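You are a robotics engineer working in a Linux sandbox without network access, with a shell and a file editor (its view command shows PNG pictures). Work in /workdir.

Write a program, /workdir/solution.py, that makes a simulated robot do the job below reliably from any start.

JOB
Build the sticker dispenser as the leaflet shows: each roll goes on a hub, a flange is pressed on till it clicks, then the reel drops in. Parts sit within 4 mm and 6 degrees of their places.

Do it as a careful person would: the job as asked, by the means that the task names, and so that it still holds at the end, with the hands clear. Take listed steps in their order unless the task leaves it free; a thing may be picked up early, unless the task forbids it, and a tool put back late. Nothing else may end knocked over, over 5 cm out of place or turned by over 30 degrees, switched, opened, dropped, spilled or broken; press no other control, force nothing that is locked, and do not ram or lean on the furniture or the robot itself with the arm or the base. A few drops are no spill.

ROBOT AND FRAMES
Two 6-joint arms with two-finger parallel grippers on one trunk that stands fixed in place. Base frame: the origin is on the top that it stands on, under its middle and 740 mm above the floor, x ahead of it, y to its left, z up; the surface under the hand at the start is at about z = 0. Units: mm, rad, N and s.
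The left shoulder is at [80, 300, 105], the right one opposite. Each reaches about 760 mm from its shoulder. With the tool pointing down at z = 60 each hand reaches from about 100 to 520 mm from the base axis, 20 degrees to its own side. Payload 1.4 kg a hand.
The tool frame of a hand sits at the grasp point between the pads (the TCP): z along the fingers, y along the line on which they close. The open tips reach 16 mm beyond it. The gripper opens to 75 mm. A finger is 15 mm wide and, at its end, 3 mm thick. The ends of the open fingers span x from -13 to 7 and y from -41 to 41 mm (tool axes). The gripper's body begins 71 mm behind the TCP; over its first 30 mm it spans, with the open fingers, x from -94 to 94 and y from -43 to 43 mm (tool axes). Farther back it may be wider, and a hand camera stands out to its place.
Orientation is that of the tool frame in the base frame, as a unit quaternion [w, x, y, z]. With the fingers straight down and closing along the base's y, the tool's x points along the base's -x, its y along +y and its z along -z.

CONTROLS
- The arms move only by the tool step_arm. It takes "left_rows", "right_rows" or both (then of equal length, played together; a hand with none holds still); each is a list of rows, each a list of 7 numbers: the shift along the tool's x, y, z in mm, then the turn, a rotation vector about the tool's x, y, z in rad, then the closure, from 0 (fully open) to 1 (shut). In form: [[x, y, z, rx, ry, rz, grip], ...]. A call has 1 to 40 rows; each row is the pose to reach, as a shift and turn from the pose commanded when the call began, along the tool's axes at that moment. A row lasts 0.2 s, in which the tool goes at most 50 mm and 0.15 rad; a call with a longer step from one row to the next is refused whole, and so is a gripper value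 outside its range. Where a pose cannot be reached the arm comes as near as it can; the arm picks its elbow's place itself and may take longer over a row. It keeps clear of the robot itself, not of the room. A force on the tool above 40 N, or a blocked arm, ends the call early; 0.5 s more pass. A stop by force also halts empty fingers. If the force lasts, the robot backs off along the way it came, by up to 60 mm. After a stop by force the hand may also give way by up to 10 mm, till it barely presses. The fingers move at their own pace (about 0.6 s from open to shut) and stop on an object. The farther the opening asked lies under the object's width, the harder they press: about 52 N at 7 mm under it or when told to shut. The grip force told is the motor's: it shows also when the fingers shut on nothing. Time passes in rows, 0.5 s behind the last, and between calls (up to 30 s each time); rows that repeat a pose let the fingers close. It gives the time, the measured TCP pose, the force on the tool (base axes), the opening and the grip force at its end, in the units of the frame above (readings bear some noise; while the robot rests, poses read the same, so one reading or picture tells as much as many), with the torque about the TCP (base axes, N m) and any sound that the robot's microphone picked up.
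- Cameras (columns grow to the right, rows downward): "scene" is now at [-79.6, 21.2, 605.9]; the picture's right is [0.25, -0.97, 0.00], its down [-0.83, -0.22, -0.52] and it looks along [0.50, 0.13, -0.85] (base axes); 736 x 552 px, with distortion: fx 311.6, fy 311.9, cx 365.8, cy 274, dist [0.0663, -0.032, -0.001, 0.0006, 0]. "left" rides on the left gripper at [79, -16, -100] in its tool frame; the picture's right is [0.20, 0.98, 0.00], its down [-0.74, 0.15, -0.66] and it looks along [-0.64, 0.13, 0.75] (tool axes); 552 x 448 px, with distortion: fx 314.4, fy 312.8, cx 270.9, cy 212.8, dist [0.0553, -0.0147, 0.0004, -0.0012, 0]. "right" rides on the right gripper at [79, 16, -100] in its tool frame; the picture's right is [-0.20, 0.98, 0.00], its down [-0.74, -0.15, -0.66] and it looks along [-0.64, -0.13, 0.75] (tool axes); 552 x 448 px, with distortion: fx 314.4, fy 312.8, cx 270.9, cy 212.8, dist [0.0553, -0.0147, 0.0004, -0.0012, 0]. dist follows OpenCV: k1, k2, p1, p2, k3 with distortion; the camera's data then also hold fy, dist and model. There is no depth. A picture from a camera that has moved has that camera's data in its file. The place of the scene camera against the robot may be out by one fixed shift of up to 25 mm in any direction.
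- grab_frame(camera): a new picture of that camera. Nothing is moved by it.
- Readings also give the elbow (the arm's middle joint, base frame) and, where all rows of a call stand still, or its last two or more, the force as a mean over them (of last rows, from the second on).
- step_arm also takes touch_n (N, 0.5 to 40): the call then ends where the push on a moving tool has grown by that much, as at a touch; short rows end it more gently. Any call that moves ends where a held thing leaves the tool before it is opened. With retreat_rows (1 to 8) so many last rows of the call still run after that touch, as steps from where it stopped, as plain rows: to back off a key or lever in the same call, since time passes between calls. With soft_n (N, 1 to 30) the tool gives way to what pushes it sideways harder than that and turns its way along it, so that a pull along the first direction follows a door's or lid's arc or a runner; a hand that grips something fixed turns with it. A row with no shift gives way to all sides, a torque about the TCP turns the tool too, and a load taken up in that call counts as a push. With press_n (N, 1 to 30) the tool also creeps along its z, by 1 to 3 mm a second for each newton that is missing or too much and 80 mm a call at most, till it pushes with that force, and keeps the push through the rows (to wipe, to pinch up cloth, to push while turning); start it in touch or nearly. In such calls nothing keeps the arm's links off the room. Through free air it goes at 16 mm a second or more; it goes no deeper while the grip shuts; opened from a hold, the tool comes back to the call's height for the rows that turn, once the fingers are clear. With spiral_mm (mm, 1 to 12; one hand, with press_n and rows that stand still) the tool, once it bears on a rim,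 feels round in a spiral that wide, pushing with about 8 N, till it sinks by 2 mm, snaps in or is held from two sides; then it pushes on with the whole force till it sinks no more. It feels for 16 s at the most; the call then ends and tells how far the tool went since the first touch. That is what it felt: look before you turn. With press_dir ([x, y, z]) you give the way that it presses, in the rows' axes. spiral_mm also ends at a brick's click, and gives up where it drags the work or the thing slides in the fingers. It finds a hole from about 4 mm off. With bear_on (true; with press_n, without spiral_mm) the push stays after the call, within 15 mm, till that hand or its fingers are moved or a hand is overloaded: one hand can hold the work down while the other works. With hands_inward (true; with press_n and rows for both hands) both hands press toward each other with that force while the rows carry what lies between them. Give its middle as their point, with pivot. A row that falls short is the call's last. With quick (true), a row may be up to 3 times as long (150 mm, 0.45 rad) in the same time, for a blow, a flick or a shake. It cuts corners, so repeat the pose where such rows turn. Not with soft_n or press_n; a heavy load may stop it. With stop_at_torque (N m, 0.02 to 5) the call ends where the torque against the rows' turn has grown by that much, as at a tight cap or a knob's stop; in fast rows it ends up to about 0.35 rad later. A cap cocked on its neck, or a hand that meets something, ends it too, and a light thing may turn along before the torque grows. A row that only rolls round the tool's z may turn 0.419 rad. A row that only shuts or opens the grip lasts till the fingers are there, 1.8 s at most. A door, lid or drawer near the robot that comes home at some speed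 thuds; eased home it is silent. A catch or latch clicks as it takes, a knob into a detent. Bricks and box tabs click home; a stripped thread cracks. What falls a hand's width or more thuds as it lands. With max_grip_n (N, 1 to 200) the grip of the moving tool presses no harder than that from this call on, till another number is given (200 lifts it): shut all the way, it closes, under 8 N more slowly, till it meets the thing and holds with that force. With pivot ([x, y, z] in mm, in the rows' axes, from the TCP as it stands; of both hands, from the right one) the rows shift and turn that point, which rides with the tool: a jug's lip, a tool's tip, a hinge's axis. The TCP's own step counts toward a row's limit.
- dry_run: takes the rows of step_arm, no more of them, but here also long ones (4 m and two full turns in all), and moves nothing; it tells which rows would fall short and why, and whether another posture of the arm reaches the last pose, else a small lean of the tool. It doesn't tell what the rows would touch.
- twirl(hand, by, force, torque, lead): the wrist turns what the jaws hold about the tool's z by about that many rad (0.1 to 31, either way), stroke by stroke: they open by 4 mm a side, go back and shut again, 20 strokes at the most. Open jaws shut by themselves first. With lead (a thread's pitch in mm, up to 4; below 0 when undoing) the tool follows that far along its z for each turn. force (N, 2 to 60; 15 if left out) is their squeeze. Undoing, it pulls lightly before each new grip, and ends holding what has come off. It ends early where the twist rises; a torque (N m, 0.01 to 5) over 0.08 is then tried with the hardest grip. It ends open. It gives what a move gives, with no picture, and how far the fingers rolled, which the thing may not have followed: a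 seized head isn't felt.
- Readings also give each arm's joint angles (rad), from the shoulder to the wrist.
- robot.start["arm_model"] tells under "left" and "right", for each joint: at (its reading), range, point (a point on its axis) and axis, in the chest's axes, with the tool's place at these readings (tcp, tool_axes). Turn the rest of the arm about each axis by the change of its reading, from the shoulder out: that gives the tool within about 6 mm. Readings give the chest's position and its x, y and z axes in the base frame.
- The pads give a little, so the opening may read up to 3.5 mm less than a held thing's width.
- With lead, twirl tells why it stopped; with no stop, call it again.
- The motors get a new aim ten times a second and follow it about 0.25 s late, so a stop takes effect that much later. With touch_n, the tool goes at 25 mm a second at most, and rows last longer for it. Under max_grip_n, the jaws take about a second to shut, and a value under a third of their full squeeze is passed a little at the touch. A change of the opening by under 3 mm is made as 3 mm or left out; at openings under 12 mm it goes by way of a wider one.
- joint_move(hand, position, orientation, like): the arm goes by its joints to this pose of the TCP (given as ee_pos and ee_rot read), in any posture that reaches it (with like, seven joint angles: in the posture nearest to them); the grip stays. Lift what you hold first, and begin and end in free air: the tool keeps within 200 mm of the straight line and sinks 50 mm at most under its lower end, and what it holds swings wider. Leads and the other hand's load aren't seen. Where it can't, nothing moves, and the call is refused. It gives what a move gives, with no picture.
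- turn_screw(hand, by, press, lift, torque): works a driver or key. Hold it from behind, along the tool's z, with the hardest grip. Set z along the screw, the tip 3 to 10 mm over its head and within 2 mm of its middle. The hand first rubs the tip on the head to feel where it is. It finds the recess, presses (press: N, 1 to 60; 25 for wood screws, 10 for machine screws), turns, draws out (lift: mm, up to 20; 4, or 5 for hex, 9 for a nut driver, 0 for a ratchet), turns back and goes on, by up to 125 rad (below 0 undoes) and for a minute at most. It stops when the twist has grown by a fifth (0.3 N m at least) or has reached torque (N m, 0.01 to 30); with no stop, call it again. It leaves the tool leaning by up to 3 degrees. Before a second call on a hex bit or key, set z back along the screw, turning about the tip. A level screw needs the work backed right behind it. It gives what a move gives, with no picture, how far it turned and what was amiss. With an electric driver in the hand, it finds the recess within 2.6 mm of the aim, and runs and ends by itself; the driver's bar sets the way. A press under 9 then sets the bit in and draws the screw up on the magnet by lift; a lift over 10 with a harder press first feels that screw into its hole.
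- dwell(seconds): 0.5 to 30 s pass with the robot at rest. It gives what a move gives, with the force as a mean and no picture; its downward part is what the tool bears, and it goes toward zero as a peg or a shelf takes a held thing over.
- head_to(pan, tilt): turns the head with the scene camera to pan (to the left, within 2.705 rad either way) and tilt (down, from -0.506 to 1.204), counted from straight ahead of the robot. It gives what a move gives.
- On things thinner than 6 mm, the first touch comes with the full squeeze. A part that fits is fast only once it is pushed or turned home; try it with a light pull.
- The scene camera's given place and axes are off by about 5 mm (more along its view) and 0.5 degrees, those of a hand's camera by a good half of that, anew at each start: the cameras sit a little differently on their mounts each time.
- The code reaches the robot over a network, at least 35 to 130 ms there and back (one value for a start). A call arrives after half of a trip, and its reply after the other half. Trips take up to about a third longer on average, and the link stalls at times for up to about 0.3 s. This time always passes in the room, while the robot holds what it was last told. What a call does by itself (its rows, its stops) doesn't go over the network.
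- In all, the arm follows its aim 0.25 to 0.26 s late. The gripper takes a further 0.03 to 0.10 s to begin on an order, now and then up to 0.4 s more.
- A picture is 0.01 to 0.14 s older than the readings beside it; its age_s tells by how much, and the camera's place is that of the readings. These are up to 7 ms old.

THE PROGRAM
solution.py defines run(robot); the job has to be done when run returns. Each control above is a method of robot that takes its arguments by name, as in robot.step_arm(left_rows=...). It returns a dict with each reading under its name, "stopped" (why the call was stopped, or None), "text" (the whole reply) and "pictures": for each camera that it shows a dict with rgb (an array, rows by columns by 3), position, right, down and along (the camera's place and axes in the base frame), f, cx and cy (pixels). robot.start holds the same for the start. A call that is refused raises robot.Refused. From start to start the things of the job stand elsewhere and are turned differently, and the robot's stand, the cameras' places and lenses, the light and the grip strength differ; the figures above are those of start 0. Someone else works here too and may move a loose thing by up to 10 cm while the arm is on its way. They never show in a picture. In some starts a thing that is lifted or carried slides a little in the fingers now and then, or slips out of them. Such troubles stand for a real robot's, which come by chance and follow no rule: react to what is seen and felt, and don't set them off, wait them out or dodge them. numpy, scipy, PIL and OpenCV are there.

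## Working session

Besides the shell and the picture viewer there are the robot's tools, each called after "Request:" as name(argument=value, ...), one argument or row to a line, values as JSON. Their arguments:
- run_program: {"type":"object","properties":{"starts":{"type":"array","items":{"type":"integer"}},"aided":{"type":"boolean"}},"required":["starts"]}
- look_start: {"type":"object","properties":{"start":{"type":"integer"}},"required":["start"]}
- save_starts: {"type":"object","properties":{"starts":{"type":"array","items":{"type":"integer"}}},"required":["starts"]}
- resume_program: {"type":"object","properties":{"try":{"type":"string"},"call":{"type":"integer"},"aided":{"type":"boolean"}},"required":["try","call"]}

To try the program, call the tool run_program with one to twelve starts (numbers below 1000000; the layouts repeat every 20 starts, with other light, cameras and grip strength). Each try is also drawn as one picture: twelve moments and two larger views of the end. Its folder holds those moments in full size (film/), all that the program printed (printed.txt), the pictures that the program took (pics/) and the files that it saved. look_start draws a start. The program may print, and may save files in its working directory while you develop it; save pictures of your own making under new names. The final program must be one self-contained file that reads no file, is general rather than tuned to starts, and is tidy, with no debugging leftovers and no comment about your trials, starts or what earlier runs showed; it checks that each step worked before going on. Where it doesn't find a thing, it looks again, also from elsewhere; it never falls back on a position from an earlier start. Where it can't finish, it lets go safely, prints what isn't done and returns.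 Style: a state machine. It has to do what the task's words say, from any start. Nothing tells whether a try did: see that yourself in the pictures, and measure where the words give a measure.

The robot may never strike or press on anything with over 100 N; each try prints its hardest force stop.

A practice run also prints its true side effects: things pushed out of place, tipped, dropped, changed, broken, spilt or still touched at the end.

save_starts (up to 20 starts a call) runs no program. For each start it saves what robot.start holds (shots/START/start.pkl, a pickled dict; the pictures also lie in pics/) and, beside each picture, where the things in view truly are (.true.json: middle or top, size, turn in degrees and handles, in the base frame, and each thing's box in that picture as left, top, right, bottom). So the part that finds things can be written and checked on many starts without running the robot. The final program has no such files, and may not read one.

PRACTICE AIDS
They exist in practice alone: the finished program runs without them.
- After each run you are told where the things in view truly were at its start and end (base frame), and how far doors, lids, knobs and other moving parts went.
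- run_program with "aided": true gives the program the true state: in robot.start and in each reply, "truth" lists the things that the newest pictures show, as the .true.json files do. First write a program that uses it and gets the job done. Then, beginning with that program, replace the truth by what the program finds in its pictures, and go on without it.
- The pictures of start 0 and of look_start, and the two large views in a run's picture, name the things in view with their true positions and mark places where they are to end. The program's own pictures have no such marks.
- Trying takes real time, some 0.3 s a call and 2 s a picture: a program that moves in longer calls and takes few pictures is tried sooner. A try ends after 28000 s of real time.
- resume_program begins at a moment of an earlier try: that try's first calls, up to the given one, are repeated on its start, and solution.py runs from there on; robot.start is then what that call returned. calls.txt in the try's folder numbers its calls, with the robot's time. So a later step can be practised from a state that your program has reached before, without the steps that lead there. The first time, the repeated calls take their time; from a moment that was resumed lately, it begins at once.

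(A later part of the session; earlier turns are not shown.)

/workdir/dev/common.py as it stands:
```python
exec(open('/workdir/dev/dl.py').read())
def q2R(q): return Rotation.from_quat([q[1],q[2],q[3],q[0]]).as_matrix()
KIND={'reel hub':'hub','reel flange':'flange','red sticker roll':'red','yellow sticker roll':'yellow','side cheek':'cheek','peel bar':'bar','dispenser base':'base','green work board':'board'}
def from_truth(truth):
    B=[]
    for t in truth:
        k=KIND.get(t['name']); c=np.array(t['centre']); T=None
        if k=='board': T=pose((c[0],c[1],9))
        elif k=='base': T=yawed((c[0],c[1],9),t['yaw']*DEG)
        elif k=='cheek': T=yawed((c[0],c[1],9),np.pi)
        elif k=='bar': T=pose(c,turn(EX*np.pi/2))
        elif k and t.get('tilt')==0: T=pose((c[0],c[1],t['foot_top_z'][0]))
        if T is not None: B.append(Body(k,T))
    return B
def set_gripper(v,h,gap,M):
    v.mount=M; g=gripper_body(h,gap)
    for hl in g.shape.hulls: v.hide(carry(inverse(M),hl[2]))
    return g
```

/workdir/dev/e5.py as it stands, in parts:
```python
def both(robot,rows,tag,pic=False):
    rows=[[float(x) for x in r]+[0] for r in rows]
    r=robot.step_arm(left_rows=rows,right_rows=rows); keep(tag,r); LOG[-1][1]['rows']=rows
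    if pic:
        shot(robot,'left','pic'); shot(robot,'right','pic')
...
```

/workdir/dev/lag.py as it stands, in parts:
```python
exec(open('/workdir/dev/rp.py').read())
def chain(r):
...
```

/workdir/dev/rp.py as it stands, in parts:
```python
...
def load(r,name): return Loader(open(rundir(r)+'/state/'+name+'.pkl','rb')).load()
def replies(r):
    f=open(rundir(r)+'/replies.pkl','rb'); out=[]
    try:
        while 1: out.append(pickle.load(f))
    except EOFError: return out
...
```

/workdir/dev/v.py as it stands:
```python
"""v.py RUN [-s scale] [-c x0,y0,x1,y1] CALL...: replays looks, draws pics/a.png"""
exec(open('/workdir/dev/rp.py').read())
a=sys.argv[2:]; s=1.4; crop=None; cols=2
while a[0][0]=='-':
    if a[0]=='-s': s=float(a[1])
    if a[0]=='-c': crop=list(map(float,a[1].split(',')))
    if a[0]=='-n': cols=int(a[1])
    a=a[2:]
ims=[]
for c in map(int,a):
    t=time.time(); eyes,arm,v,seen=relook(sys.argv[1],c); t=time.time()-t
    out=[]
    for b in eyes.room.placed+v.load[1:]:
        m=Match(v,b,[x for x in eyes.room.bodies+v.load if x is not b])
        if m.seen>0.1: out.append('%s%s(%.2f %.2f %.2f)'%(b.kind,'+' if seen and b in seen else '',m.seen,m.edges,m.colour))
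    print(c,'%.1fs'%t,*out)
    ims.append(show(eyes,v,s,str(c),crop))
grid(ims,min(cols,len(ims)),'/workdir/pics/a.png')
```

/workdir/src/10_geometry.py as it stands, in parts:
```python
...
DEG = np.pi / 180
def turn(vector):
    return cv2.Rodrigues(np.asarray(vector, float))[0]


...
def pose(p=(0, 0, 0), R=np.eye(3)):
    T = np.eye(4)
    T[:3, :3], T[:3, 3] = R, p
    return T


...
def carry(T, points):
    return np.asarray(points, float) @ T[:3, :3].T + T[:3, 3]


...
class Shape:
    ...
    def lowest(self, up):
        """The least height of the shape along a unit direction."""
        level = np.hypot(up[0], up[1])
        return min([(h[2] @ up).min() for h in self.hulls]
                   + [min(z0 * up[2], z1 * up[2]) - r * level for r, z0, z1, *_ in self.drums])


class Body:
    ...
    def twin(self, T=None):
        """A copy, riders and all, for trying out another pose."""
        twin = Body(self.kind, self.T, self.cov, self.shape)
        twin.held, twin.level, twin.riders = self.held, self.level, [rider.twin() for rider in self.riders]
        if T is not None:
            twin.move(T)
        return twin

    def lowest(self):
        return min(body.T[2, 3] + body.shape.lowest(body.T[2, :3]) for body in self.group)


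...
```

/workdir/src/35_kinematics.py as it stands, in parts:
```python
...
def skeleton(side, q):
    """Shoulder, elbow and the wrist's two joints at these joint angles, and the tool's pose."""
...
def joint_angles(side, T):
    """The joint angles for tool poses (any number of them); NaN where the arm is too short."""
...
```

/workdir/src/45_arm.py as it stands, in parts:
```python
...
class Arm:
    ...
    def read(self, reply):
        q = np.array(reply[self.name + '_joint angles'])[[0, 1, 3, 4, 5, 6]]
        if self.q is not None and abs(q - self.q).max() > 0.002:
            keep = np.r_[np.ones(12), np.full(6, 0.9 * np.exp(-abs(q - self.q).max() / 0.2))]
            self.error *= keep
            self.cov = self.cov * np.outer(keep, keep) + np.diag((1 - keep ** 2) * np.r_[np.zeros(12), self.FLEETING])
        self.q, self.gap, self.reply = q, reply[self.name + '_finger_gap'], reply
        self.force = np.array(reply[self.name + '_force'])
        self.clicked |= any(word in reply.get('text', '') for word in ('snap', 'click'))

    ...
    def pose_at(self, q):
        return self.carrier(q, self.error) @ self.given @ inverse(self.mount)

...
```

View /workdir/runs/013_start18/film.png

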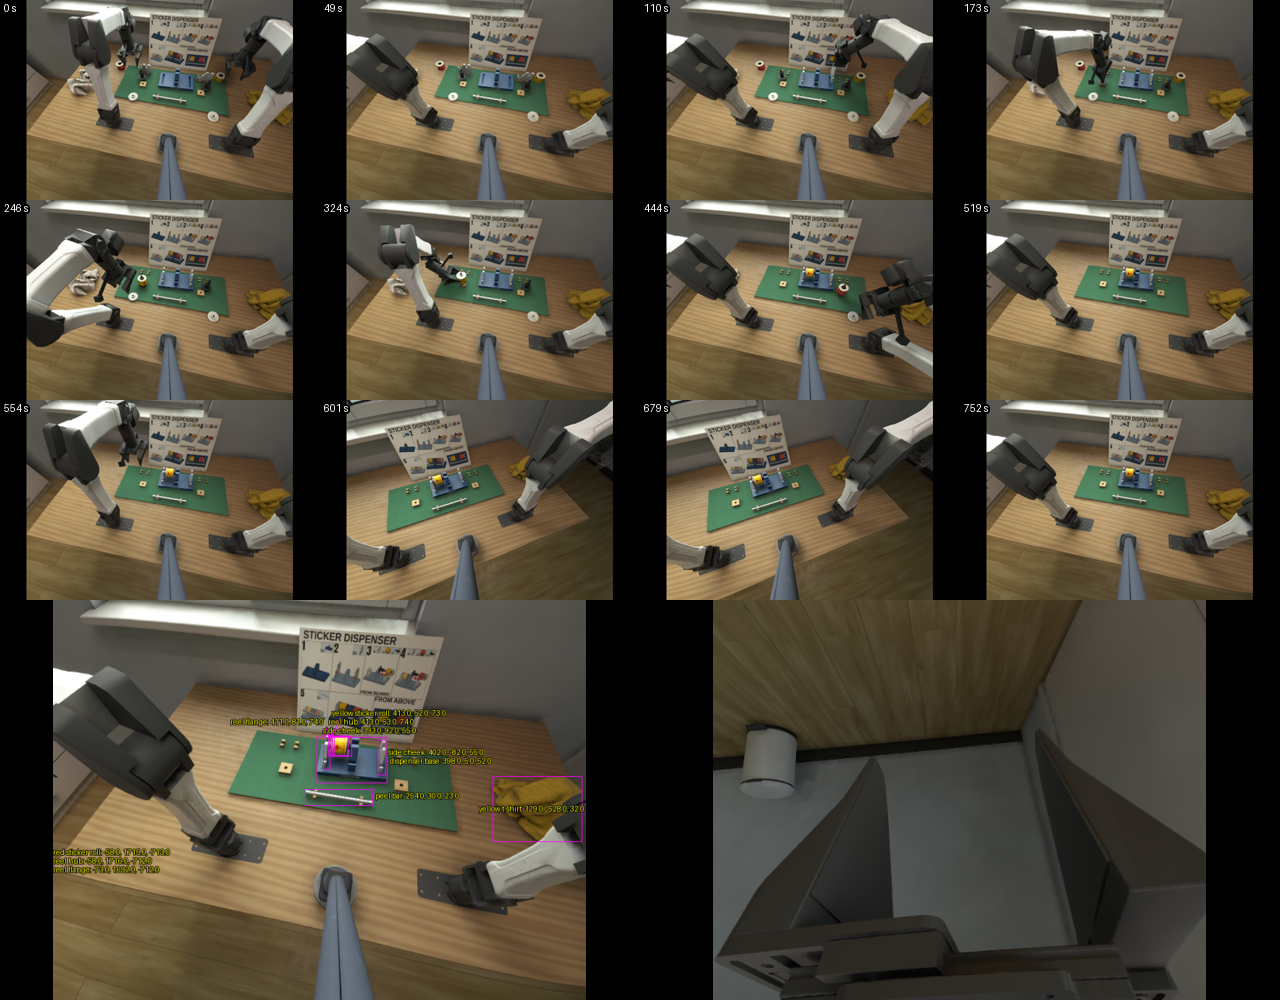

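```bash
cd /workdir && sed -n '/^\[185 /,/^\[203 /p;/^\[298 /,/^\[312 /p' runs/013_start18/notes.txt | grep -v "take miss" | cut -c1-200; cat > dev/c.py <<'E'
"""c.py RUN a b: joints and rows of calls"""
exec(open('/workdir/dev/rp.py').read())
R=replies(sys.argv[1]); off=int(sys.argv[4]) if sys.argv[4:] else 0
t0=None
for k in range(int(sys.argv[2]),int(sys.argv[3])+1):
    n,kw,r=R[k-1-off]
    h='left' if 'left_rows' in kw or kw.get('hand')=='left' else 'right' if 'right_rows' in kw or kw.get('hand')=='right' else None
    if h: print(k,n,h,len(kw.get(h+'_rows',[])),'t',r['t'],'q',np.array(r[h+'_joint angles'])[[0,1,3,4,5,6]]/DEG,'p',np.array(r[h+'_ee_pos']).round(),'f',np.array(r[h+'_force']),'gap',r[h+'_finger_gap'])
E
python3 dev/c.py 013_start18 186 202; python3 dev/c.py 013_start18 299 312
```

```text
[185 305s]   overview 65
[185 305s] == plan (274/343)
[185 305s] PLAN the yellow reel | hub [353.4 208.4  55.5] left lean 54 cost 7.02 to [434.8   2.3  73.4] base
[185 305s] == take (274/343)
[185 305s] travel left 3
[187 312s]   look 66 l [ 0.5 -3.5  1.6] [-0.  -0.7 -0.2] Bh
[189 314s]   look 67 l [ 0.3  0.7 -0.3] [ 0.1 -0.1  0.1] Bh
[193 319s] at grasp [-1.1 -0.2  0. ]
[194 321s] gap 53.2 54 21.6
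[196 324s]   look 68 l [0.3 1.  0.3] [-0.2 -0.4  0.2] hbB hub[-2.1  0.9  1.1]
[196 324s] == bring (289/361)
[196 324s] travel left 3
[199 335s]   look 69 l [-1.8 -0.2 -0.9] [ 0.5  0.3 -0.1] hbBh hub[ 0.8 -0.8  0.4]
[199 335s] bring [ 0.9 -0.4  0.8] [ 0.1  0.  -0.2]
[201 338s]   look 70 l [ 0.1  0.2 -0.9] [ 0.2  0.  -0.1] hb
[201 338s] == insert (312/386)
[205 341s]   look 71 l [ 0.1  0.1 -0. ] [0.1 0.1 0. ] hb
[205 341s] align [ 0.5 -1.4  1.5] -> [ 0.7 -1.7  1.7] [-0.1 -0.  -0.6]
[208 344s]   look 72 l [ 0.6  0.9 -1. ] [ 0.2 -0.   0. ] hb
[208 344s] align [ 0.   0.3 -0.9] -> [-0.6 -0.9  0.2] [-0.3 -0.  -0.1]
[210 347s]   look 73 l [-0.3  0.3 -0. ] [0.2 0.1 0. ] hb
[210 347s] entered 0 14.07 of 24 [ 3.8 -1.  -1.6]
[211 349s] seated -1.37 [1.2 0.3 1.7]
[211 349s] == release (329/404)
[214 353s]   look 74 l [-0.9 -0.6 -1.2] [ 0.3  0.3 -0.2] bhh hub[-0.8  2.1  1.1]
[214 353s] left hub True (2.2, 1.4) true [-47.1  17.5  64.5] err [ 1.4  0.3 -1.4]
[214 353s] == decide (332/407)
[215 353s]   overview 75
[215 353s] workplaces [27.  33.2]
[215 353s] == plan (333/410)
[215 353s] PLAN the hub for the red roll | hub [ 395.  -190.4   53.1] right lean -12 cost 3.86 to [ 353.6 -161.    11. ] board
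[215 353s] == take (333/410)
[215 353s] travel left 2
[216 361s] travel right 2
[218 365s]   look 76 r [1.2 0.8 0.3] [ 0.1 -0.5 -0.2] bh hub[-0.6  0.3  0.2]
[221 370s] at grasp [0.3 0.3 0.6]
[222 371s] gap 23.1 24 58.3
[224 373s]   look 77 r [ 0.9 -0.3  0.5] [ 0.  -0.4 -0.2] hb hub[1.2 0.  0.7]
[224 373s] == bring (345/423)
[224 373s] travel right 2
[226 375s]   look 78 r [ 0.6 -0.4  0.7] [-0.  -0.4 -0.1] hb
[226 375s] bring [-0. -0. -0.] [ 0.1 -0.1  0. ]
[228 376s]   look 79 r [-0.1  0.7 -0.5] [ 0.  -0.   0.1] hb
[228 376s] == insert (349/428)
[232 379s]   look 80 r [-0.   0.2 -0.1] [-0.  -0.2 -0. ] hb
[232 379s] align [-0.9  0.2 -0.1] -> [-1.  0. -0.] [ 0.   0.2 -0. ]
[234 382s]   look 81 r [ 0.5 -0.8  0.5] [ 0.  -0.1 -0.2] hb
[234 382s] entered 0 10.14 of 10 [2.9 0.5 8.9]
[237 385s]   look 82 r [ 0.2 -0.  -0.2] [ 0.1 -0.1 -0.1] hb
[237 385s] align [0.2 0.1 0.7] -> [-0.2  0.   0.9] [ 0.1  0.2 -0. ]
[239 388s]   look 83 r [-0.6  0.4 -0.5] [-0.1 -0.1  0.1] hb
[239 388s] entered 1 2.49 of 10 [3.8 2.1 1.5]
[240 389s] seated -0.78 [ 0.7 -0.5  2.8]
[240 389s] == release (365/445)
[243 393s]   look 84 r [ 0.9 -0.6  0.1] [ 0.1 -0.3 -0.3] bh hub[-0.8 -0.1  0.5]
[243 393s] left hub True (1.0, 0.4) true [156.5 -71.3  45.5] err [-0.6  0.4 -0.9]
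[243 393s] == decide (369/448)
[244 393s]   overview 85
[244 393s] == plan (369/450)
[244 393s] PLAN the red roll | red [483.2 412.3  20.3] left lean -36 cost 6.56 to [ 352.6 -161.1   33.5] hub
[244 393s] == take (369/450)
[244 393s] travel right 2
[245 398s] travel left 2
[247 401s]   look 86 l [ 0.9 -0.8 -0.1] [-0.3 -0.2  0. ] r
[249 404s] at grasp [-0.8 -0.8 -0.1]
[250 406s] gap 53.2 54 23.0
[252 408s]   look 87 l [0.1 0.3 0.2] [-0.1 -0.   0. ] r red[-0.   1.1  0.6]
[252 408s] == bring (379/460)
[252 408s] travel left 2
[254 415s]   look 88 l [-0.5  1.1 -2.7] [ 0.9  0.2 -0.1] rh
[254 415s] bring [-0.2 -0.   0.1] [-0.  -0.2  0. ]
[256 418s]   look 89 l [-1.1 -0.6 -1.8] [ 0.3 -0.  -0.3] rh
[256 418s] == insert (388/470)
[258 420s]   look 90 l [-0.9 -0.4 -0.9] [ 0.1  0.1 -0.2] rh
[258 420s] align [ 0.1 -0.9  1. ] -> [ 1.2 -0.5  2. ] [-0.3 -0.3  0. ]
[260 422s]   look 91 l [-0.1  0.  -1. ] [ 0.2  0.  -0.2] rh
[260 422s] entered 0 57.47 of 66.0 [ 1.  -1.3 -0.2]
[261 428s] seated 1.53 [ 0.3 -0.2 -0.2]
[261 428s] == release (400/482)
[264 431s]   look 92 l [ 1.5  2.2 -2.2] [ 0.5 -0.   0. ] bhr red[-1.4  1.6 -0. ]
[264 431s] left red True (2.2, 0.3) true [155.4 -72.2  44.5] err [-0.1  0.7 -0.9]
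[264 431s] == decide (403/485)
[265 431s]   overview 93
[265 431s] == plan (403/487)
[265 431s] travel left 2
[266 440s] travel right 1
[268 443s]   look 94 r [-0.6  0.5 -0.7] [ 0.5 -0.4 -0.2] fh flange*[-2.9  2.3  5.7]
[268 443s] == decide (410/494)
[269 443s]   overview 95
[269 443s] == plan (411/496)
[269 443s] PLAN the flange on the red roll | flange [ 212.3 -230.4   11.4] right lean -12 cost 6.83 to [ 353.2 -160.7   77. ] hub
[269 443s] == take (411/496)
[269 443s] travel right 3
[271 449s]   look 96 r [ 0.2 -0.5 -1.6] [ 0.1 -0.2 -0.3] bf flange[-1.2  0.4  0.4]
[273 451s]   look 97 r [ 0.4 -0.1 -0.4] [ 0.1 -0.2 -0.1] bf
[277 456s] at grasp [ 1.1  0.2 -0.8]
[278 457s] gap 18.7 20 57.6
[280 459s]   look 98 r [-0. -0. -1.] [ 0.2 -0.2 -0.1] fbh flange[-0.8 -0.  -0.9]
[280 459s] == bring (426/512)
[280 459s] travel right 1
[282 462s]   look 99 r [-0.5  0.6  1.1] [-0.  -0.4  0.1] fbh
[282 462s] bring [0.3 0.1 0.3] [-0.3 -0.3 -0. ]
[284 464s]   look 100 r [ 0.5 -0.6  0. ] [ 0.1 -0.2 -0.2] fbh hub[ 0.4  0.5 -1.5]
[284 464s] == insert (431/519)
[287 466s]   look 101 r [-0.9  0.5 -0.4] [-0.   0.   0.1] fbh
[287 466s] align [0.2 0.6 0.5] -> [ 1.1 -0.1  1. ] [ 0.2 -0.4  0. ]
[289 469s]   look 102 r [-0.3  0.5  0.1] [ 0.  -0.1  0.1] fbh
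[289 469s] entered 0 15.63 of 22.0 [0.4 1.6 1.2]
[290 471s] seated 2.05 [2.1 2.  5.3]
[290 471s] == press (443/531)
[291 473s] press 9 None 1.42 [1.6 0.8 8.1] [1.6 0.1 0.7] [ 0.  -0.3  0. ]
[292 475s] press 16 None 0.27 [-3.4 -0.7 11.5] [1.  0.3 1.2] [-0.  -0.4 -0. ]
[293 476s] REPLY step_arm None heard: snap
[293 476s] press 21 None -0.96 [ 0.6  0.7 18. ] [2.2 0.5 1.3] [ 0.1 -0.6  0. ]
[294 479s] == release (457/545)
[297 482s]   look 103 r [-0.2  0.1 -0.3] [-0.  -0.2  0. ] bhf flange[-0.5 -0.1  1.1]
[297 482s] left flange True (1.1, 0.6) true [155.5 -71.2  73.5] err [-0.9  0.3 -0.9]
[297 482s] == decide (460/548)
[298 482s]   overview 104
[298 482s]   overview 104
[298 482s] == plan (461/550)
[298 482s] == plan (461/550)
[298 482s] PLAN the red reel | hub [ 354.3 -160.4   54.4] right lean 54 cost 7.11 to [435.2  -3.1  73.6] base
[298 482s] PLAN the red reel | hub [ 354.3 -160.4   54.4] right lean 54 cost 7.11 to [435.2  -3.1  73.6] base
[298 482s] == take (461/550)
[298 482s] == take (461/550)
[298 482s] travel right 2
[298 482s] travel right 2
[300 489s]   look 105 r [0.6 1.3 0.4] [ 0.1 -0.6  0.1] bBh
[300 489s]   look 105 r [0.6 1.3 0.4] [ 0.1 -0.6  0.1] bBh
[302 491s]   look 106 r [ 0.4 -0.   0.2] [-0.1 -0.2  0. ] bBh
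[302 491s]   look 106 r [ 0.4 -0.   0.2] [-0.1 -0.2  0. ] bBh
[304 494s] at grasp [0.7 0.4 0.6]
[304 494s] at grasp [0.7 0.4 0.6]
[305 496s] gap 53.2 54 22.1
[305 496s] gap 53.2 54 22.1
[307 497s]   look 107 r [ 0.3  0.2 -0.3] [-0.  -0.4  0. ] hbB hub[-2.  -0.5  1.6]
[307 497s]   look 107 r [ 0.3  0.2 -0.3] [-0.  -0.4  0. ] hbB hub[-2.  -0.5  1.6]
[307 497s] == bring (474/565)
[307 497s] == bring (474/565)
[307 497s] travel right 3
[307 497s] travel right 3
[308 503s] REPLY step_arm stopped in row 17 (right hand): the force on the tool passed its limit at 40 N (the readings are from after the stop); the commanded pose is now the measured one heard: thud,
[308 503s] REPLY step_arm stopped in row 17 (right hand): the force on the tool passed its limit at 40 N (the readings are from after the stop); the commanded pose is now the measured one heard: thud,
[308 503s] TROUBLE the right arm was stopped: stopped in row 17 (right hand): the force on the tool passed its limit at 40 N (the readings are from after the stop); the commanded pose is now the measu
[308 503s] TROUBLE the right arm was stopped: stopped in row 17 (right hand): the force on the tool passed its limit at 40 N (the readings are from after the stop); the commanded pose is now the measu
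[308 503s] == recover (485/578)
[308 503s] == recover (485/578)
[309 505s] REPLY dwell None heard: thud
[309 505s] REPLY dwell None heard: thud
[310 505s]   look 108 r [-1.   0.6  0.7] [-0.1 -0.1  0.2] b
[310 505s]   look 108 r [-1.   0.6  0.7] [-0.1 -0.1  0.2] b
[310 505s] == bring (493/586)
[310 505s] == bring (493/586)
[310 505s] == set_aside (493/586)
[310 505s] == set_aside (493/586)
[310 505s] == bring (493/587)
[310 505s] == bring (493/587)
[310 505s] travel right 1
[310 505s] travel right 1
[311 509s] TROUBLE the hub has slipped in the fingers
[311 509s] TROUBLE the hub has slipped in the fingers
[311 509s] == recover (496/590)
[311 509s] == recover (496/590)
[314 515s] travel right 1
[314 515s] travel right 1
[317 519s]   overview 109
[317 519s]   overview 109
[317 519s] == search hub? (502/596)
[317 519s] == search hub? (502/596)
[319 521s]   overview 110
[319 521s]   overview 110
[321 523s]   overview 111
[321 523s]   overview 111
[323 526s]   overview 112
[323 526s]   overview 112
[323 526s] travel right 1
[323 526s] travel right 1
[325 529s]   look 113 r [-0.1 -0.3  0. ] [-0.1  0.  -0.1] 
[325 529s]   look 113 r [-0.1 -0.3  0. ] [-0.1  0.  -0.1] 
[325 529s] travel right 1
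[325 529s] travel right 1
[326 532s] travel left 1
[326 532s] travel left 1
[328 535s]   look 114 l [ 0. -0. -0.] [ 0. -0. -0.] 
[328 535s]   look 114 l [ 0. -0. -0.] [ 0. -0. -0.] 
[328 535s] travel left 1
[328 535s] travel left 1
[330 537s]   look 115 l [1.2 0.8 0.3] [ 0.1 -0.3  0.2] 
[330 537s]   look 115 l [1.2 0.8 0.3] [ 0.1 -0.3  0.2] 
[330 537s] travel left 1
[330 537s] travel left 1
[331 540s] travel right 1
[331 540s] travel right 1
[333 543s]   look 116 r [0. 0. 0.] [0. 0. 0.] 
[333 543s]   look 116 r [0. 0. 0.] [0. 0. 0.] 
[333 543s] travel right 1
[333 543s] travel right 1
[335 545s]   look 117 r [ 0.3  0.6 -0.1] [ 0.1 -0.1 -0. ] 
[335 545s]   look 117 r [ 0.3  0.6 -0.1] [ 0.1 -0.1 -0. ] 
[335 545s] travel right 1
[335 545s] travel right 1
[336 548s] travel left 1
[336 548s] travel left 1
[338 549s]   look 118 l [0. 0. 0.] [0. 0. 0.] 
[338 549s]   look 118 l [0. 0. 0.] [0. 0. 0.] 
[338 549s] travel left 1
[338 549s] travel left 1
[340 552s]   look 119 l [ 1.3 -0.5  1.3] [-0.3 -0.6  0.2] 
[340 552s]   look 119 l [ 1.3 -0.5  1.3] [-0.3 -0.6  0.2] 
[340 552s] travel left 1
[340 552s] travel left 1
[342 554s]   look 120 l [0.4 0.6 1.4] [ 0.  -0.4  0.2] b
[342 554s]   look 120 l [0.4 0.6 1.4] [ 0.  -0.4  0.2] b
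[342 554s] travel left 1
[342 554s] travel left 1
[344 556s]   look 121 l [-0.6 -0.2  0.6] [ 0.2 -0.1 -0.1] bB bar[-0.7  0.5 -0.1]
[344 556s]   look 121 l [-0.6 -0.2  0.6] [ 0.2 -0.1 -0.1] bB bar[-0.7  0.5 -0.1]
[344 556s] travel left 1
[344 556s] travel left 1
[345 560s] travel right 1
[345 560s] travel right 1
[347 562s]   look 122 r [-0.  0.  0.] [ 0.  0. -0.] 
[347 562s]   look 122 r [-0.  0.  0.] [ 0.  0. -0.] 
[347 562s] travel right 1
[347 562s] travel right 1
[349 564s]   look 123 r [0.7 0.7 0.8] [ 0.3 -0.3  0. ] 
[349 564s]   look 123 r [0.7 0.7 0.8] [ 0.3 -0.3  0. ] 
[349 564s] travel right 1
[349 564s] travel right 1
[351 566s]   look 124 r [-0.4  0.1  0.1] [ 0.1 -0.1  0. ] b
[351 566s]   look 124 r [-0.4  0.1  0.1] [ 0.1 -0.1  0. ] b
[351 566s] travel right 1
[351 566s] travel right 1
[353 568s]   look 125 r [-0.5 -0.5 -0.3] [-0.2 -0.  -0. ] bB
[353 568s]   look 125 r [-0.5 -0.5 -0.3] [-0.2 -0.  -0. ] bB
[353 568s] travel right 1
[353 568s] travel right 1
[354 573s] travel left 1
[354 573s] travel left 1
[356 576s]   look 126 l [-0.6 -0.  -0.1] [-0.2 -0.3  0.1] 
[356 576s]   look 126 l [-0.6 -0.  -0.1] [-0.2 -0.3  0.1] 
[356 576s] travel left 1
[356 576s] travel left 1
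[358 579s]   look 127 l [-0.2  0.6 -0.8] [ 0.2 -0.2  0.3] B bar[ 1.5 -0.5  0. ]
[358 579s]   look 127 l [-0.2  0.6 -0.8] [ 0.2 -0.2  0.3] B bar[ 1.5 -0.5  0. ]
[358 579s] travel left 1
[358 579s] travel left 1
[359 584s] travel right 1
[359 584s] travel right 1
[361 588s]   look 128 r [-0.6 -0.5 -0.6] [ 0.1 -0.  -0.4] 
[361 588s]   look 128 r [-0.6 -0.5 -0.6] [ 0.1 -0.  -0.4] 
[361 588s] travel right 1
[361 588s] travel right 1
[363 591s]   look 129 r [-0.  -1.1 -0.9] [-0.4 -0.2 -0.3] B bar[0.7 1.9 0. ]
[363 591s]   look 129 r [-0.  -1.1 -0.9] [-0.4 -0.2 -0.3] B bar[0.7 1.9 0. ]
[363 591s] == decide hub? (551/652)
[363 591s] == decide hub? (551/652)
[364 591s]   overview 130
[364 591s]   overview 130
[364 591s] workplaces []
[364 591s] workplaces []
[364 591s] == search hub? (552/653)
[364 591s] == search hub? (552/653)
[364 591s] travel right 1
[364 591s] travel right 1
[367 598s]   overview 131
[367 598s]   overview 131
[369 601s]   overview 132
[369 601s]   overview 132
[371 603s]   overview 133
[371 603s]   overview 133
[371 603s] travel right 1
[371 603s] travel right 1
[373 606s]   look 134 r [-0.1 -0.3  0.1] [-0.1  0.  -0.1] 
[373 606s]   look 134 r [-0.1 -0.3  0.1] [-0.1  0.  -0.1] 
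[373 606s] travel right 1
[373 606s] travel right 1
[374 610s] travel left 1
[374 610s] travel left 1
[376 612s]   look 135 l [0. 0. 0.] [ 0. -0.  0.] 
[376 612s]   look 135 l [0. 0. 0.] [ 0. -0.  0.] 
[376 612s] travel left 1
[376 612s] travel left 1
[378 615s]   look 136 l [0.3 0.4 0.2] [ 0.1 -0.1  0.2] 
[378 615s]   look 136 l [0.3 0.4 0.2] [ 0.1 -0.1  0.2] 
[378 615s] travel left 1
[378 615s] travel left 1
[379 618s] travel right 1
[379 618s] travel right 1
[381 620s]   look 137 r [-0. -0.  0.] [0. 0. 0.] 
[381 620s]   look 137 r [-0. -0.  0.] [0. 0. 0.] 
[381 620s] travel right 1
[381 620s] travel right 1
[383 622s]   look 138 r [ 0.3  0.3 -0.1] [ 0. -0. -0.] 
[383 622s]   look 138 r [ 0.3  0.3 -0.1] [ 0. -0. -0.] 
[383 622s] travel right 1
[383 622s] travel right 1
[384 625s] travel left 1
[384 625s] travel left 1
[386 627s]   look 139 l [ 0. -0. -0.] [0. 0. 0.] 
[386 627s]   look 139 l [ 0. -0. -0.] [0. 0. 0.] 
[386 627s] travel left 1
[386 627s] travel left 1
[388 629s]   look 140 l [ 0.8 -0.6  0.9] [-0.3 -0.4  0. ] 
[388 629s]   look 140 l [ 0.8 -0.6  0.9] [-0.3 -0.4  0. ] 
[388 629s] travel left 1
[388 629s] travel left 1
[390 631s]   look 141 l [-0.  -0.4  0.9] [-0.2 -0.2  0. ] b
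[390 631s]   look 141 l [-0.  -0.4  0.9] [-0.2 -0.2  0. ] b
[390 631s] travel left 1
[390 631s] travel left 1
[392 633s]   look 142 l [-0.4  0.1 -0.2] [ 0.2 -0.  -0. ] bB bar[-2.5 -1.4 -0.1]
[392 633s]   look 142 l [-0.4  0.1 -0.2] [ 0.2 -0.  -0. ] bB bar[-2.5 -1.4 -0.1]
[392 633s] travel left 1
[392 633s] travel left 1
[393 638s] travel right 1
[393 638s] travel right 1
[395 639s]   look 143 r [0. 0. 0.] [-0. -0.  0.] 
[395 639s]   look 143 r [0. 0. 0.] [-0. -0.  0.] 
[395 639s] travel right 1
[395 639s] travel right 1
[397 641s]   look 144 r [0.9 0.3 1. ] [ 0.3 -0.5 -0.1] 
[397 641s]   look 144 r [0.9 0.3 1. ] [ 0.3 -0.5 -0.1] 
[397 641s] travel right 1
[397 641s] travel right 1
[399 643s]   look 145 r [0.1 0.1 0.3] [ 0.1 -0.2 -0. ] b
[399 643s]   look 145 r [0.1 0.1 0.3] [ 0.1 -0.2 -0. ] b
[399 643s] travel right 1
[399 643s] travel right 1
[401 645s]   look 146 r [-0.1 -0.4 -0.7] [-0.3 -0.  -0.2] bB
[401 645s]   look 146 r [-0.1 -0.4 -0.7] [-0.3 -0.  -0.2] bB
[401 645s] travel right 1
[401 645s] travel right 1
[402 650s] travel left 1
[402 650s] travel left 1
[404 653s]   look 147 l [-1.  -0.3  0.2] [-0.1 -0.3 -0.1] 
[404 653s]   look 147 l [-1.  -0.3  0.2] [-0.1 -0.3 -0.1] 
[404 653s] travel left 1
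[404 653s] travel left 1
[406 656s]   look 148 l [-0.4  0.5 -1. ] [ 0.3 -0.1  0.2] B bar[ 2.  -0.4  0. ]
[406 656s]   look 148 l [-0.4  0.5 -1. ] [ 0.3 -0.1  0.2] B bar[ 2.  -0.4  0. ]
[406 656s] travel left 1
[406 656s] travel left 1
[407 662s] travel right 1
[407 662s] travel right 1
[409 665s]   look 149 r [-0.8 -0.1 -0.5] [ 0. -0. -0.] 
[409 665s]   look 149 r [-0.8 -0.1 -0.5] [ 0. -0. -0.] 
[409 665s] travel right 1
[409 665s] travel right 1
[411 668s]   look 150 r [-0.3 -0.8 -0.9] [-0.4 -0.1 -0.2] B bar[0.6 1.9 0. ]
[411 668s]   look 150 r [-0.3 -0.8 -0.9] [-0.4 -0.1 -0.2] B bar[0.6 1.9 0. ]
[411 668s] == decide hub? (600/707)
[411 668s] == decide hub? (600/707)
[412 668s]   overview 151
[412 668s]   overview 151
[412 668s] workplaces []
[412 668s] workplaces []
[412 668s] == search hub? (601/709)
[412 668s] == search hub? (601/709)
[412 668s] travel right 1
[412 668s] travel right 1
[415 676s]   overview 152
[415 676s]   overview 152
[417 678s]   overview 153
[417 678s]   overview 153
[419 681s]   overview 154
[419 681s]   overview 154
[419 681s] travel right 1
[419 681s] travel right 1
[421 684s]   look 155 r [ 0.2 -0.1  0.2] [-0.  -0.1 -0.1] 
[421 684s]   look 155 r [ 0.2 -0.1  0.2] [-0.  -0.1 -0.1] 
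[421 684s] travel right 1
[421 684s] travel right 1
[422 687s] travel left 1
[422 687s] travel left 1
[424 690s]   look 156 l [ 0.  0. -0.] [0. 0. 0.] 
[424 690s]   look 156 l [ 0.  0. -0.] [0. 0. 0.] 
[424 690s] travel left 1
[424 690s] travel left 1
[426 692s]   look 157 l [ 0.5 -0.3 -0.1] [-0.1 -0.1  0.1] 
[426 692s]   look 157 l [ 0.5 -0.3 -0.1] [-0.1 -0.1  0.1] 
[426 692s] travel left 1
[426 692s] travel left 1
[427 695s] travel right 1
[427 695s] travel right 1
[429 698s]   look 158 r [0. 0. 0.] [0. 0. 0.] 
[429 698s]   look 158 r [0. 0. 0.] [0. 0. 0.] 
[429 698s] travel right 1
[429 698s] travel right 1
[431 700s]   look 159 r [ 0.6  0.4 -0.1] [ 0.1 -0.1 -0. ] 
[431 700s]   look 159 r [ 0.6  0.4 -0.1] [ 0.1 -0.1 -0. ] 
[431 700s] travel right 1
[431 700s] travel right 1
[432 703s] travel left 1
[432 703s] travel left 1
[434 704s]   look 160 l [-0.  0. -0.] [0. 0. 0.] 
[434 704s]   look 160 l [-0.  0. -0.] [0. 0. 0.] 
[434 704s] travel left 1
[434 704s] travel left 1
[436 706s]   look 161 l [ 0.6 -0.7  0.7] [-0.3 -0.3 -0. ] 
[436 706s]   look 161 l [ 0.6 -0.7  0.7] [-0.3 -0.3 -0. ] 
[436 706s] travel left 1
[436 706s] travel left 1
[438 708s]   look 162 l [ 0.1 -0.1  0.6] [-0.2 -0.1  0.2] b
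[438 708s]   look 162 l [ 0.1 -0.1  0.6] [-0.2 -0.1  0.2] b
[438 708s] travel left 1
[438 708s] travel left 1
[440 710s]   look 163 l [ 0.4  0.4 -0.3] [ 0.3 -0.1  0. ] bB bar[-2.8 -1.3 -0.1]
[440 710s]   look 163 l [ 0.4  0.4 -0.3] [ 0.3 -0.1  0. ] bB bar[-2.8 -1.3 -0.1]
[440 710s] travel left 1
[440 710s] travel left 1
[441 715s] travel right 1
[441 715s] travel right 1
[443 716s]   look 164 r [0. 0. 0.] [-0. -0.  0.] 
[443 716s]   look 164 r [0. 0. 0.] [-0. -0.  0.] 
[443 716s] travel right 1
[443 716s] travel right 1
[445 718s]   look 165 r [0.7 0.3 0.8] [ 0.3 -0.4 -0.1] 
[445 718s]   look 165 r [0.7 0.3 0.8] [ 0.3 -0.4 -0.1] 
[445 718s] travel right 1
[445 718s] travel right 1
[447 720s]   look 166 r [ 0.3 -0.1  0.8] [ 0.1 -0.3 -0. ] b
[447 720s]   look 166 r [ 0.3 -0.1  0.8] [ 0.1 -0.3 -0. ] b
[447 720s] travel right 1
[447 720s] travel right 1
[449 723s]   look 167 r [ 0.2 -0.7 -0.8] [-0.5 -0.1 -0.1] bB
[449 723s]   look 167 r [ 0.2 -0.7 -0.8] [-0.5 -0.1 -0.1] bB
[449 723s] travel right 1
[449 723s] travel right 1
[450 728s] travel left 1
[450 728s] travel left 1
[452 731s]   look 168 l [-0.3  0.2  0.2] [-0.1 -0.3  0.1] 
[452 731s]   look 168 l [-0.3  0.2  0.2] [-0.1 -0.3  0.1] 
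[452 731s] travel left 1
[452 731s] travel left 1
[454 734s]   look 169 l [-0.6  0.5 -0.9] [ 0.3 -0.1  0.2] B bar[ 1.9 -0.5  0.1]
[454 734s]   look 169 l [-0.6  0.5 -0.9] [ 0.3 -0.1  0.2] B bar[ 1.9 -0.5  0.1]
[454 734s] travel left 1
[454 734s] travel left 1
[455 739s] travel right 1
[455 739s] travel right 1
[457 743s]   look 170 r [-0.4 -0.7 -0.8] [-0.2  0.1 -0.2] 
[457 743s]   look 170 r [-0.4 -0.7 -0.8] [-0.2  0.1 -0.2] 
[457 743s] travel right 1
[457 743s] travel right 1
[459 746s]   look 171 r [-0.4 -0.5 -0.8] [-0.4 -0.1 -0.1] B bar[0.7 2.1 0.1]
[459 746s]   look 171 r [-0.4 -0.5 -0.8] [-0.4 -0.1 -0.1] B bar[0.7 2.1 0.1]
[459 746s] == decide hub? (652/766)
[459 746s] == decide hub? (652/766)
[460 746s]   overview 172
[460 746s]   overview 172
[460 746s] workplaces []
[460 746s] workplaces []
[460 746s] == search hub? (653/767)
[460 746s] == search hub? (653/767)
[460 746s] travel right 1
[460 746s] travel right 1
[461 752s] END real 655/770
[461 752s] END real 655/770
186 step_arm left 23 t 312.4 q [-20.5  24.1 113.1  71.4  40.7  56.8] p [340. 244.  83.] f [0.8 0.6 1. ] gap 73.7
188 step_arm left 3 t 314.2 q [-18.8  24.6 115.   68.   40.4  59.2] p [339. 235.  72.] f [0.2 1.5 1.7] gap 73.7
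190 step_arm left 4 t 316.4 q [-15.5  24.5 118.7  61.4  38.9  63.9] p [338. 217.  58.] f [ 1.5  2.3 -0.7] gap 73.7
191 step_arm left 1 t 317.3 q [-15.8  24.4 118.3  61.   39.   63.8] p [340. 219.  59.] f [ 3.8  2.8 -1.7] gap 73.7
192 step_arm left 1 t 318.1 q [-15.5  24.2 119.   61.   38.8  63.7] p [337. 217.  59.] f [ 1.2  0.5 -0.1] gap 73.7
193 step_arm left 1 t 319.1 q [-15.5  24.5 118.3  61.1  38.8  63.7] p [340. 218.  59.] f [-3.  -1.7  0.6] gap 73.7
194 step_arm left 2 t 321.3 q [-15.6  24.6 118.1  61.2  38.8  63.6] p [341. 218.  60.] f [-0.3 -0.1 -0.6] gap 53.2
195 step_arm left 8 t 323.6 q [-15.6  21.4 116.   66.3  39.3  63.6] p [341. 219.  83.] f [ 0.2 -0.3 -2.4] gap 53.2
197 step_arm left 40 t 333.5 q [ 26.6   9.2  79.1  61.2  59.2 -57.3] p [398.  71. 218.] f [-6.7  1.4 -6.3] gap 53.2
198 step_arm left 3 t 334.7 q [ 26.8  20.6  78.6  61.2  59.4 -57.3] p [412.  63. 142.] f [-5.6  1.5 -2.7] gap 53.2
200 step_arm left 7 t 337.6 q [ 26.3  25.1  80.8  59.   58.7 -57.3] p [414.  64. 101.] f [-4.7  1.8 -2.1] gap 53.2
202 step_arm left 2 t 339.5 q [ 26.   25.1  81.1  58.3  58.2 -56.6] p [416.  64. 101.] f [-0.3  0.  -1.6] gap 53.2
299 step_arm right 19 t 488.6 q [ -7.8  28.1 107.   72.8  40.1  56.9] p [ 344. -186.   83.] f [-1.8  1.4  0.6] gap 73.7
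301 step_arm right 3 t 490.7 q [ -6.   28.3 109.3  68.3  39.4  59.3] p [ 343. -176.   72.] f [-4.   1.5  0.4] gap 73.7
303 step_arm right 4 t 492.7 q [ -2.8  28.3 112.4  61.9  38.2  63.4] p [ 340. -158.   59.] f [ 2.5 -0.9 -0.1] gap 73.7
304 step_arm right 1 t 493.5 q [ -2.9  28.3 112.2  61.9  38.2  63.2] p [ 341. -159.   59.] f [-0.5  0.1  0. ] gap 73.7
305 step_arm right 2 t 495.6 q [ -2.9  28.4 111.9  62.1  38.3  63.1] p [ 342. -159.   60.] f [0.7 0.4 0.2] gap 53.2
306 step_arm right 6 t 497.4 q [ -2.9  25.7 109.9  66.8  38.6  63.1] p [ 342. -160.   82.] f [-0.3  0.5 -1.2] gap 53.2
308 step_arm right 39 t 503.0 q [ 6.6  7.  98.  64.4 38.6 22.3] p [ 337. -126.  192.] f [1.8 1.  1.5] gap 51.9
311 step_arm right 11 t 509.1 q [ 6.1 14.5 95.7 64.1 88.3  3.8] p [ 374. -258.   88.] f [-1.1  0.1 -0.4] gap 0.0
```

```bash
cd /workdir && cat > dev/r.sh <<'E'
#!/bin/bash
# r.sh RUN A B [width]: notes of calls A..B
awk -v a=$2 -v b=$3 '{n=substr($1,2)+0; if(n>=a&&n<=b) print}' /workdir/runs/$1*/notes.txt | grep -v "travel\|== \(decide\|plan\|take\)" | cut -c1-${4:-150} | head -70
E
chmod +x dev/r.sh; python3 - <<'E'
exec(open('/workdir/dev/rp.py').read())
R=replies('013_start18')
for k in (308,309):
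    n,kw,r=R[k-1]; print([l for l in r['text'].splitlines() if not l.startswith(('left','chest','head'))])
for k in (307,310):
    print([(t['name'],t['centre']) for t in R[k-1][2]['truth'] if 'hub' in t['name'] or 'dust' in t['name'] or 'red' in t['name']])
job=load('013_start18','job_bring0307'); arm=job.arms[1]
T0=skeleton(-1,arm.aim)[1]
for k,row in enumerate(R[307][1]['right_rows'][:24]):
    T=T0@pose(row[:3],turn(row[3:6])); q=joint_angles(-1,T)
    if k%2==0: print(k+1,q/DEG,T[:3,3].round(),'cam',carry(T,(85,16,-108)).round(),'load low',round(arm.load.twin(arm.pose_at(q)@arm.load.T).lowest()))
E
python3 dev/v.py 013_start18 -s 1.1 307 310 | cut -c1-200
```

```text
['t: 503.0', 'right_ee_pos: [336.6, -126.5, 192.1]', 'right_ee_rot: [-0.027, 0.083, 0.894, 0.439]', 'right_force: [1.8, 1.0, 1.5]', 'right_wrist_torque: [-0.04, -0.01, -0.06]', 'right_finger_gap: 51.9', 'right_grip_force: 6.5', 'right_joint angles: [0.115, 0.122, 0.0, 1.71, 1.124, 0.674, 0.389]', 'right_elbow: [112.0, -294.1, 367.0]', "right joints allow a turn about the tool's z of: [1.745, -2.618]", 'heard: thud, thud', 'stops so far: 1, the hardest at 40 N', 'stopped in row 17 (right hand): the force on the tool passed its limit at 40 N (the readings are from after the stop); the commanded pose is now the measured one']
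['t: 505.1', 'right_ee_pos: [335.2, -127.3, 190.2]', 'right_ee_rot: [-0.03, 0.084, 0.895, 0.436]', 'right_force: [-1.6, 1.0, -0.5]', 'right_mean force: [0.11, 0.09, -0.09]', 'right_wrist_torque: [-0.04, 0.04, -0.05]', 'right_finger_gap: 18.0', 'right_grip_force: 0.0', 'right_joint angles: [0.115, 0.122, 0.0, 1.717, 1.126, 0.679, 0.387]', 'right_elbow: [112.0, -294.1, 367.0]', 'heard: thud', 'stops so far: 1, the hardest at 40 N']
[('reel hub', [413.0, 53.0, 74.0]), ('reel hub', [336.0, -155.0, 74.0]), ('red sticker roll', [336.0, -155.0, 75.0]), ('duster', [282.0, 595.0, 20.0])]
[('reel hub', [413.0, 53.0, 74.0]), ('reel hub', [-59.0, 1717.0, -711.0]), ('red sticker roll', [-60.0, 1716.0, -712.0])]
1 [ -2.9  20.3 109.6  67.3  38.3  63.1] [ 343. -159.  108.] cam [ 357. -193.  241.] load low 56
3 [ -2.9  10.8 109.7  67.   38.5  63.1] [ 339. -159.  149.] cam [ 331. -192.  283.] load low 99
5 [ -2.9   1.2 109.9  66.8  38.6  63.1] [ 329. -159.  189.] cam [ 298. -190.  320.] load low 142
7 [ -1.    2.3 107.5  66.7  39.7  55.1] [ 328. -154.  189.] cam [ 284. -186.  316.] load low 143
9 [  0.9   3.4 105.1  66.6  40.8  47.2] [ 328. -149.  188.] cam [ 272. -184.  309.] load low 145
11 [  2.8   4.4 102.7  66.6  41.9  39.3] [ 329. -144.  186.] cam [ 262. -184.  301.] load low 143
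13 [  4.7   5.5 100.3  66.5  43.   31.3] [ 331. -140.  185.] cam [ 255. -186.  291.] load low 141
15 [ 6.6  6.6 97.8 66.4 44.2 23.4] [ 334. -136.  183.] cam [ 251. -190.  280.] load low 140
17 [ 8.5  7.6 95.4 66.3 45.3 15.5] [ 338. -132.  181.] cam [ 250. -194.  269.] load low 139
19 [10.4  8.7 93.  66.3 46.4  7.5] [ 343. -127.  180.] cam [ 253. -200.  257.] load low 139
21 [12.3  9.7 90.6 66.2 47.5 -0.4] [ 348. -122.  179.] cam [ 260. -205.  246.] load low 140
23 [14.2 10.8 88.2 66.1 48.6 -8.4] [ 355. -117.  178.] cam [ 270. -209.  236.] load low 141
307 0.7s base+(0.29 0.76 0.82) bar+(0.32 0.39 0.77) hub+(1.00 0.65 0.97)
310 0.5s base+(0.58 0.71 0.83) hub(0.84 0.14 0.37)
```

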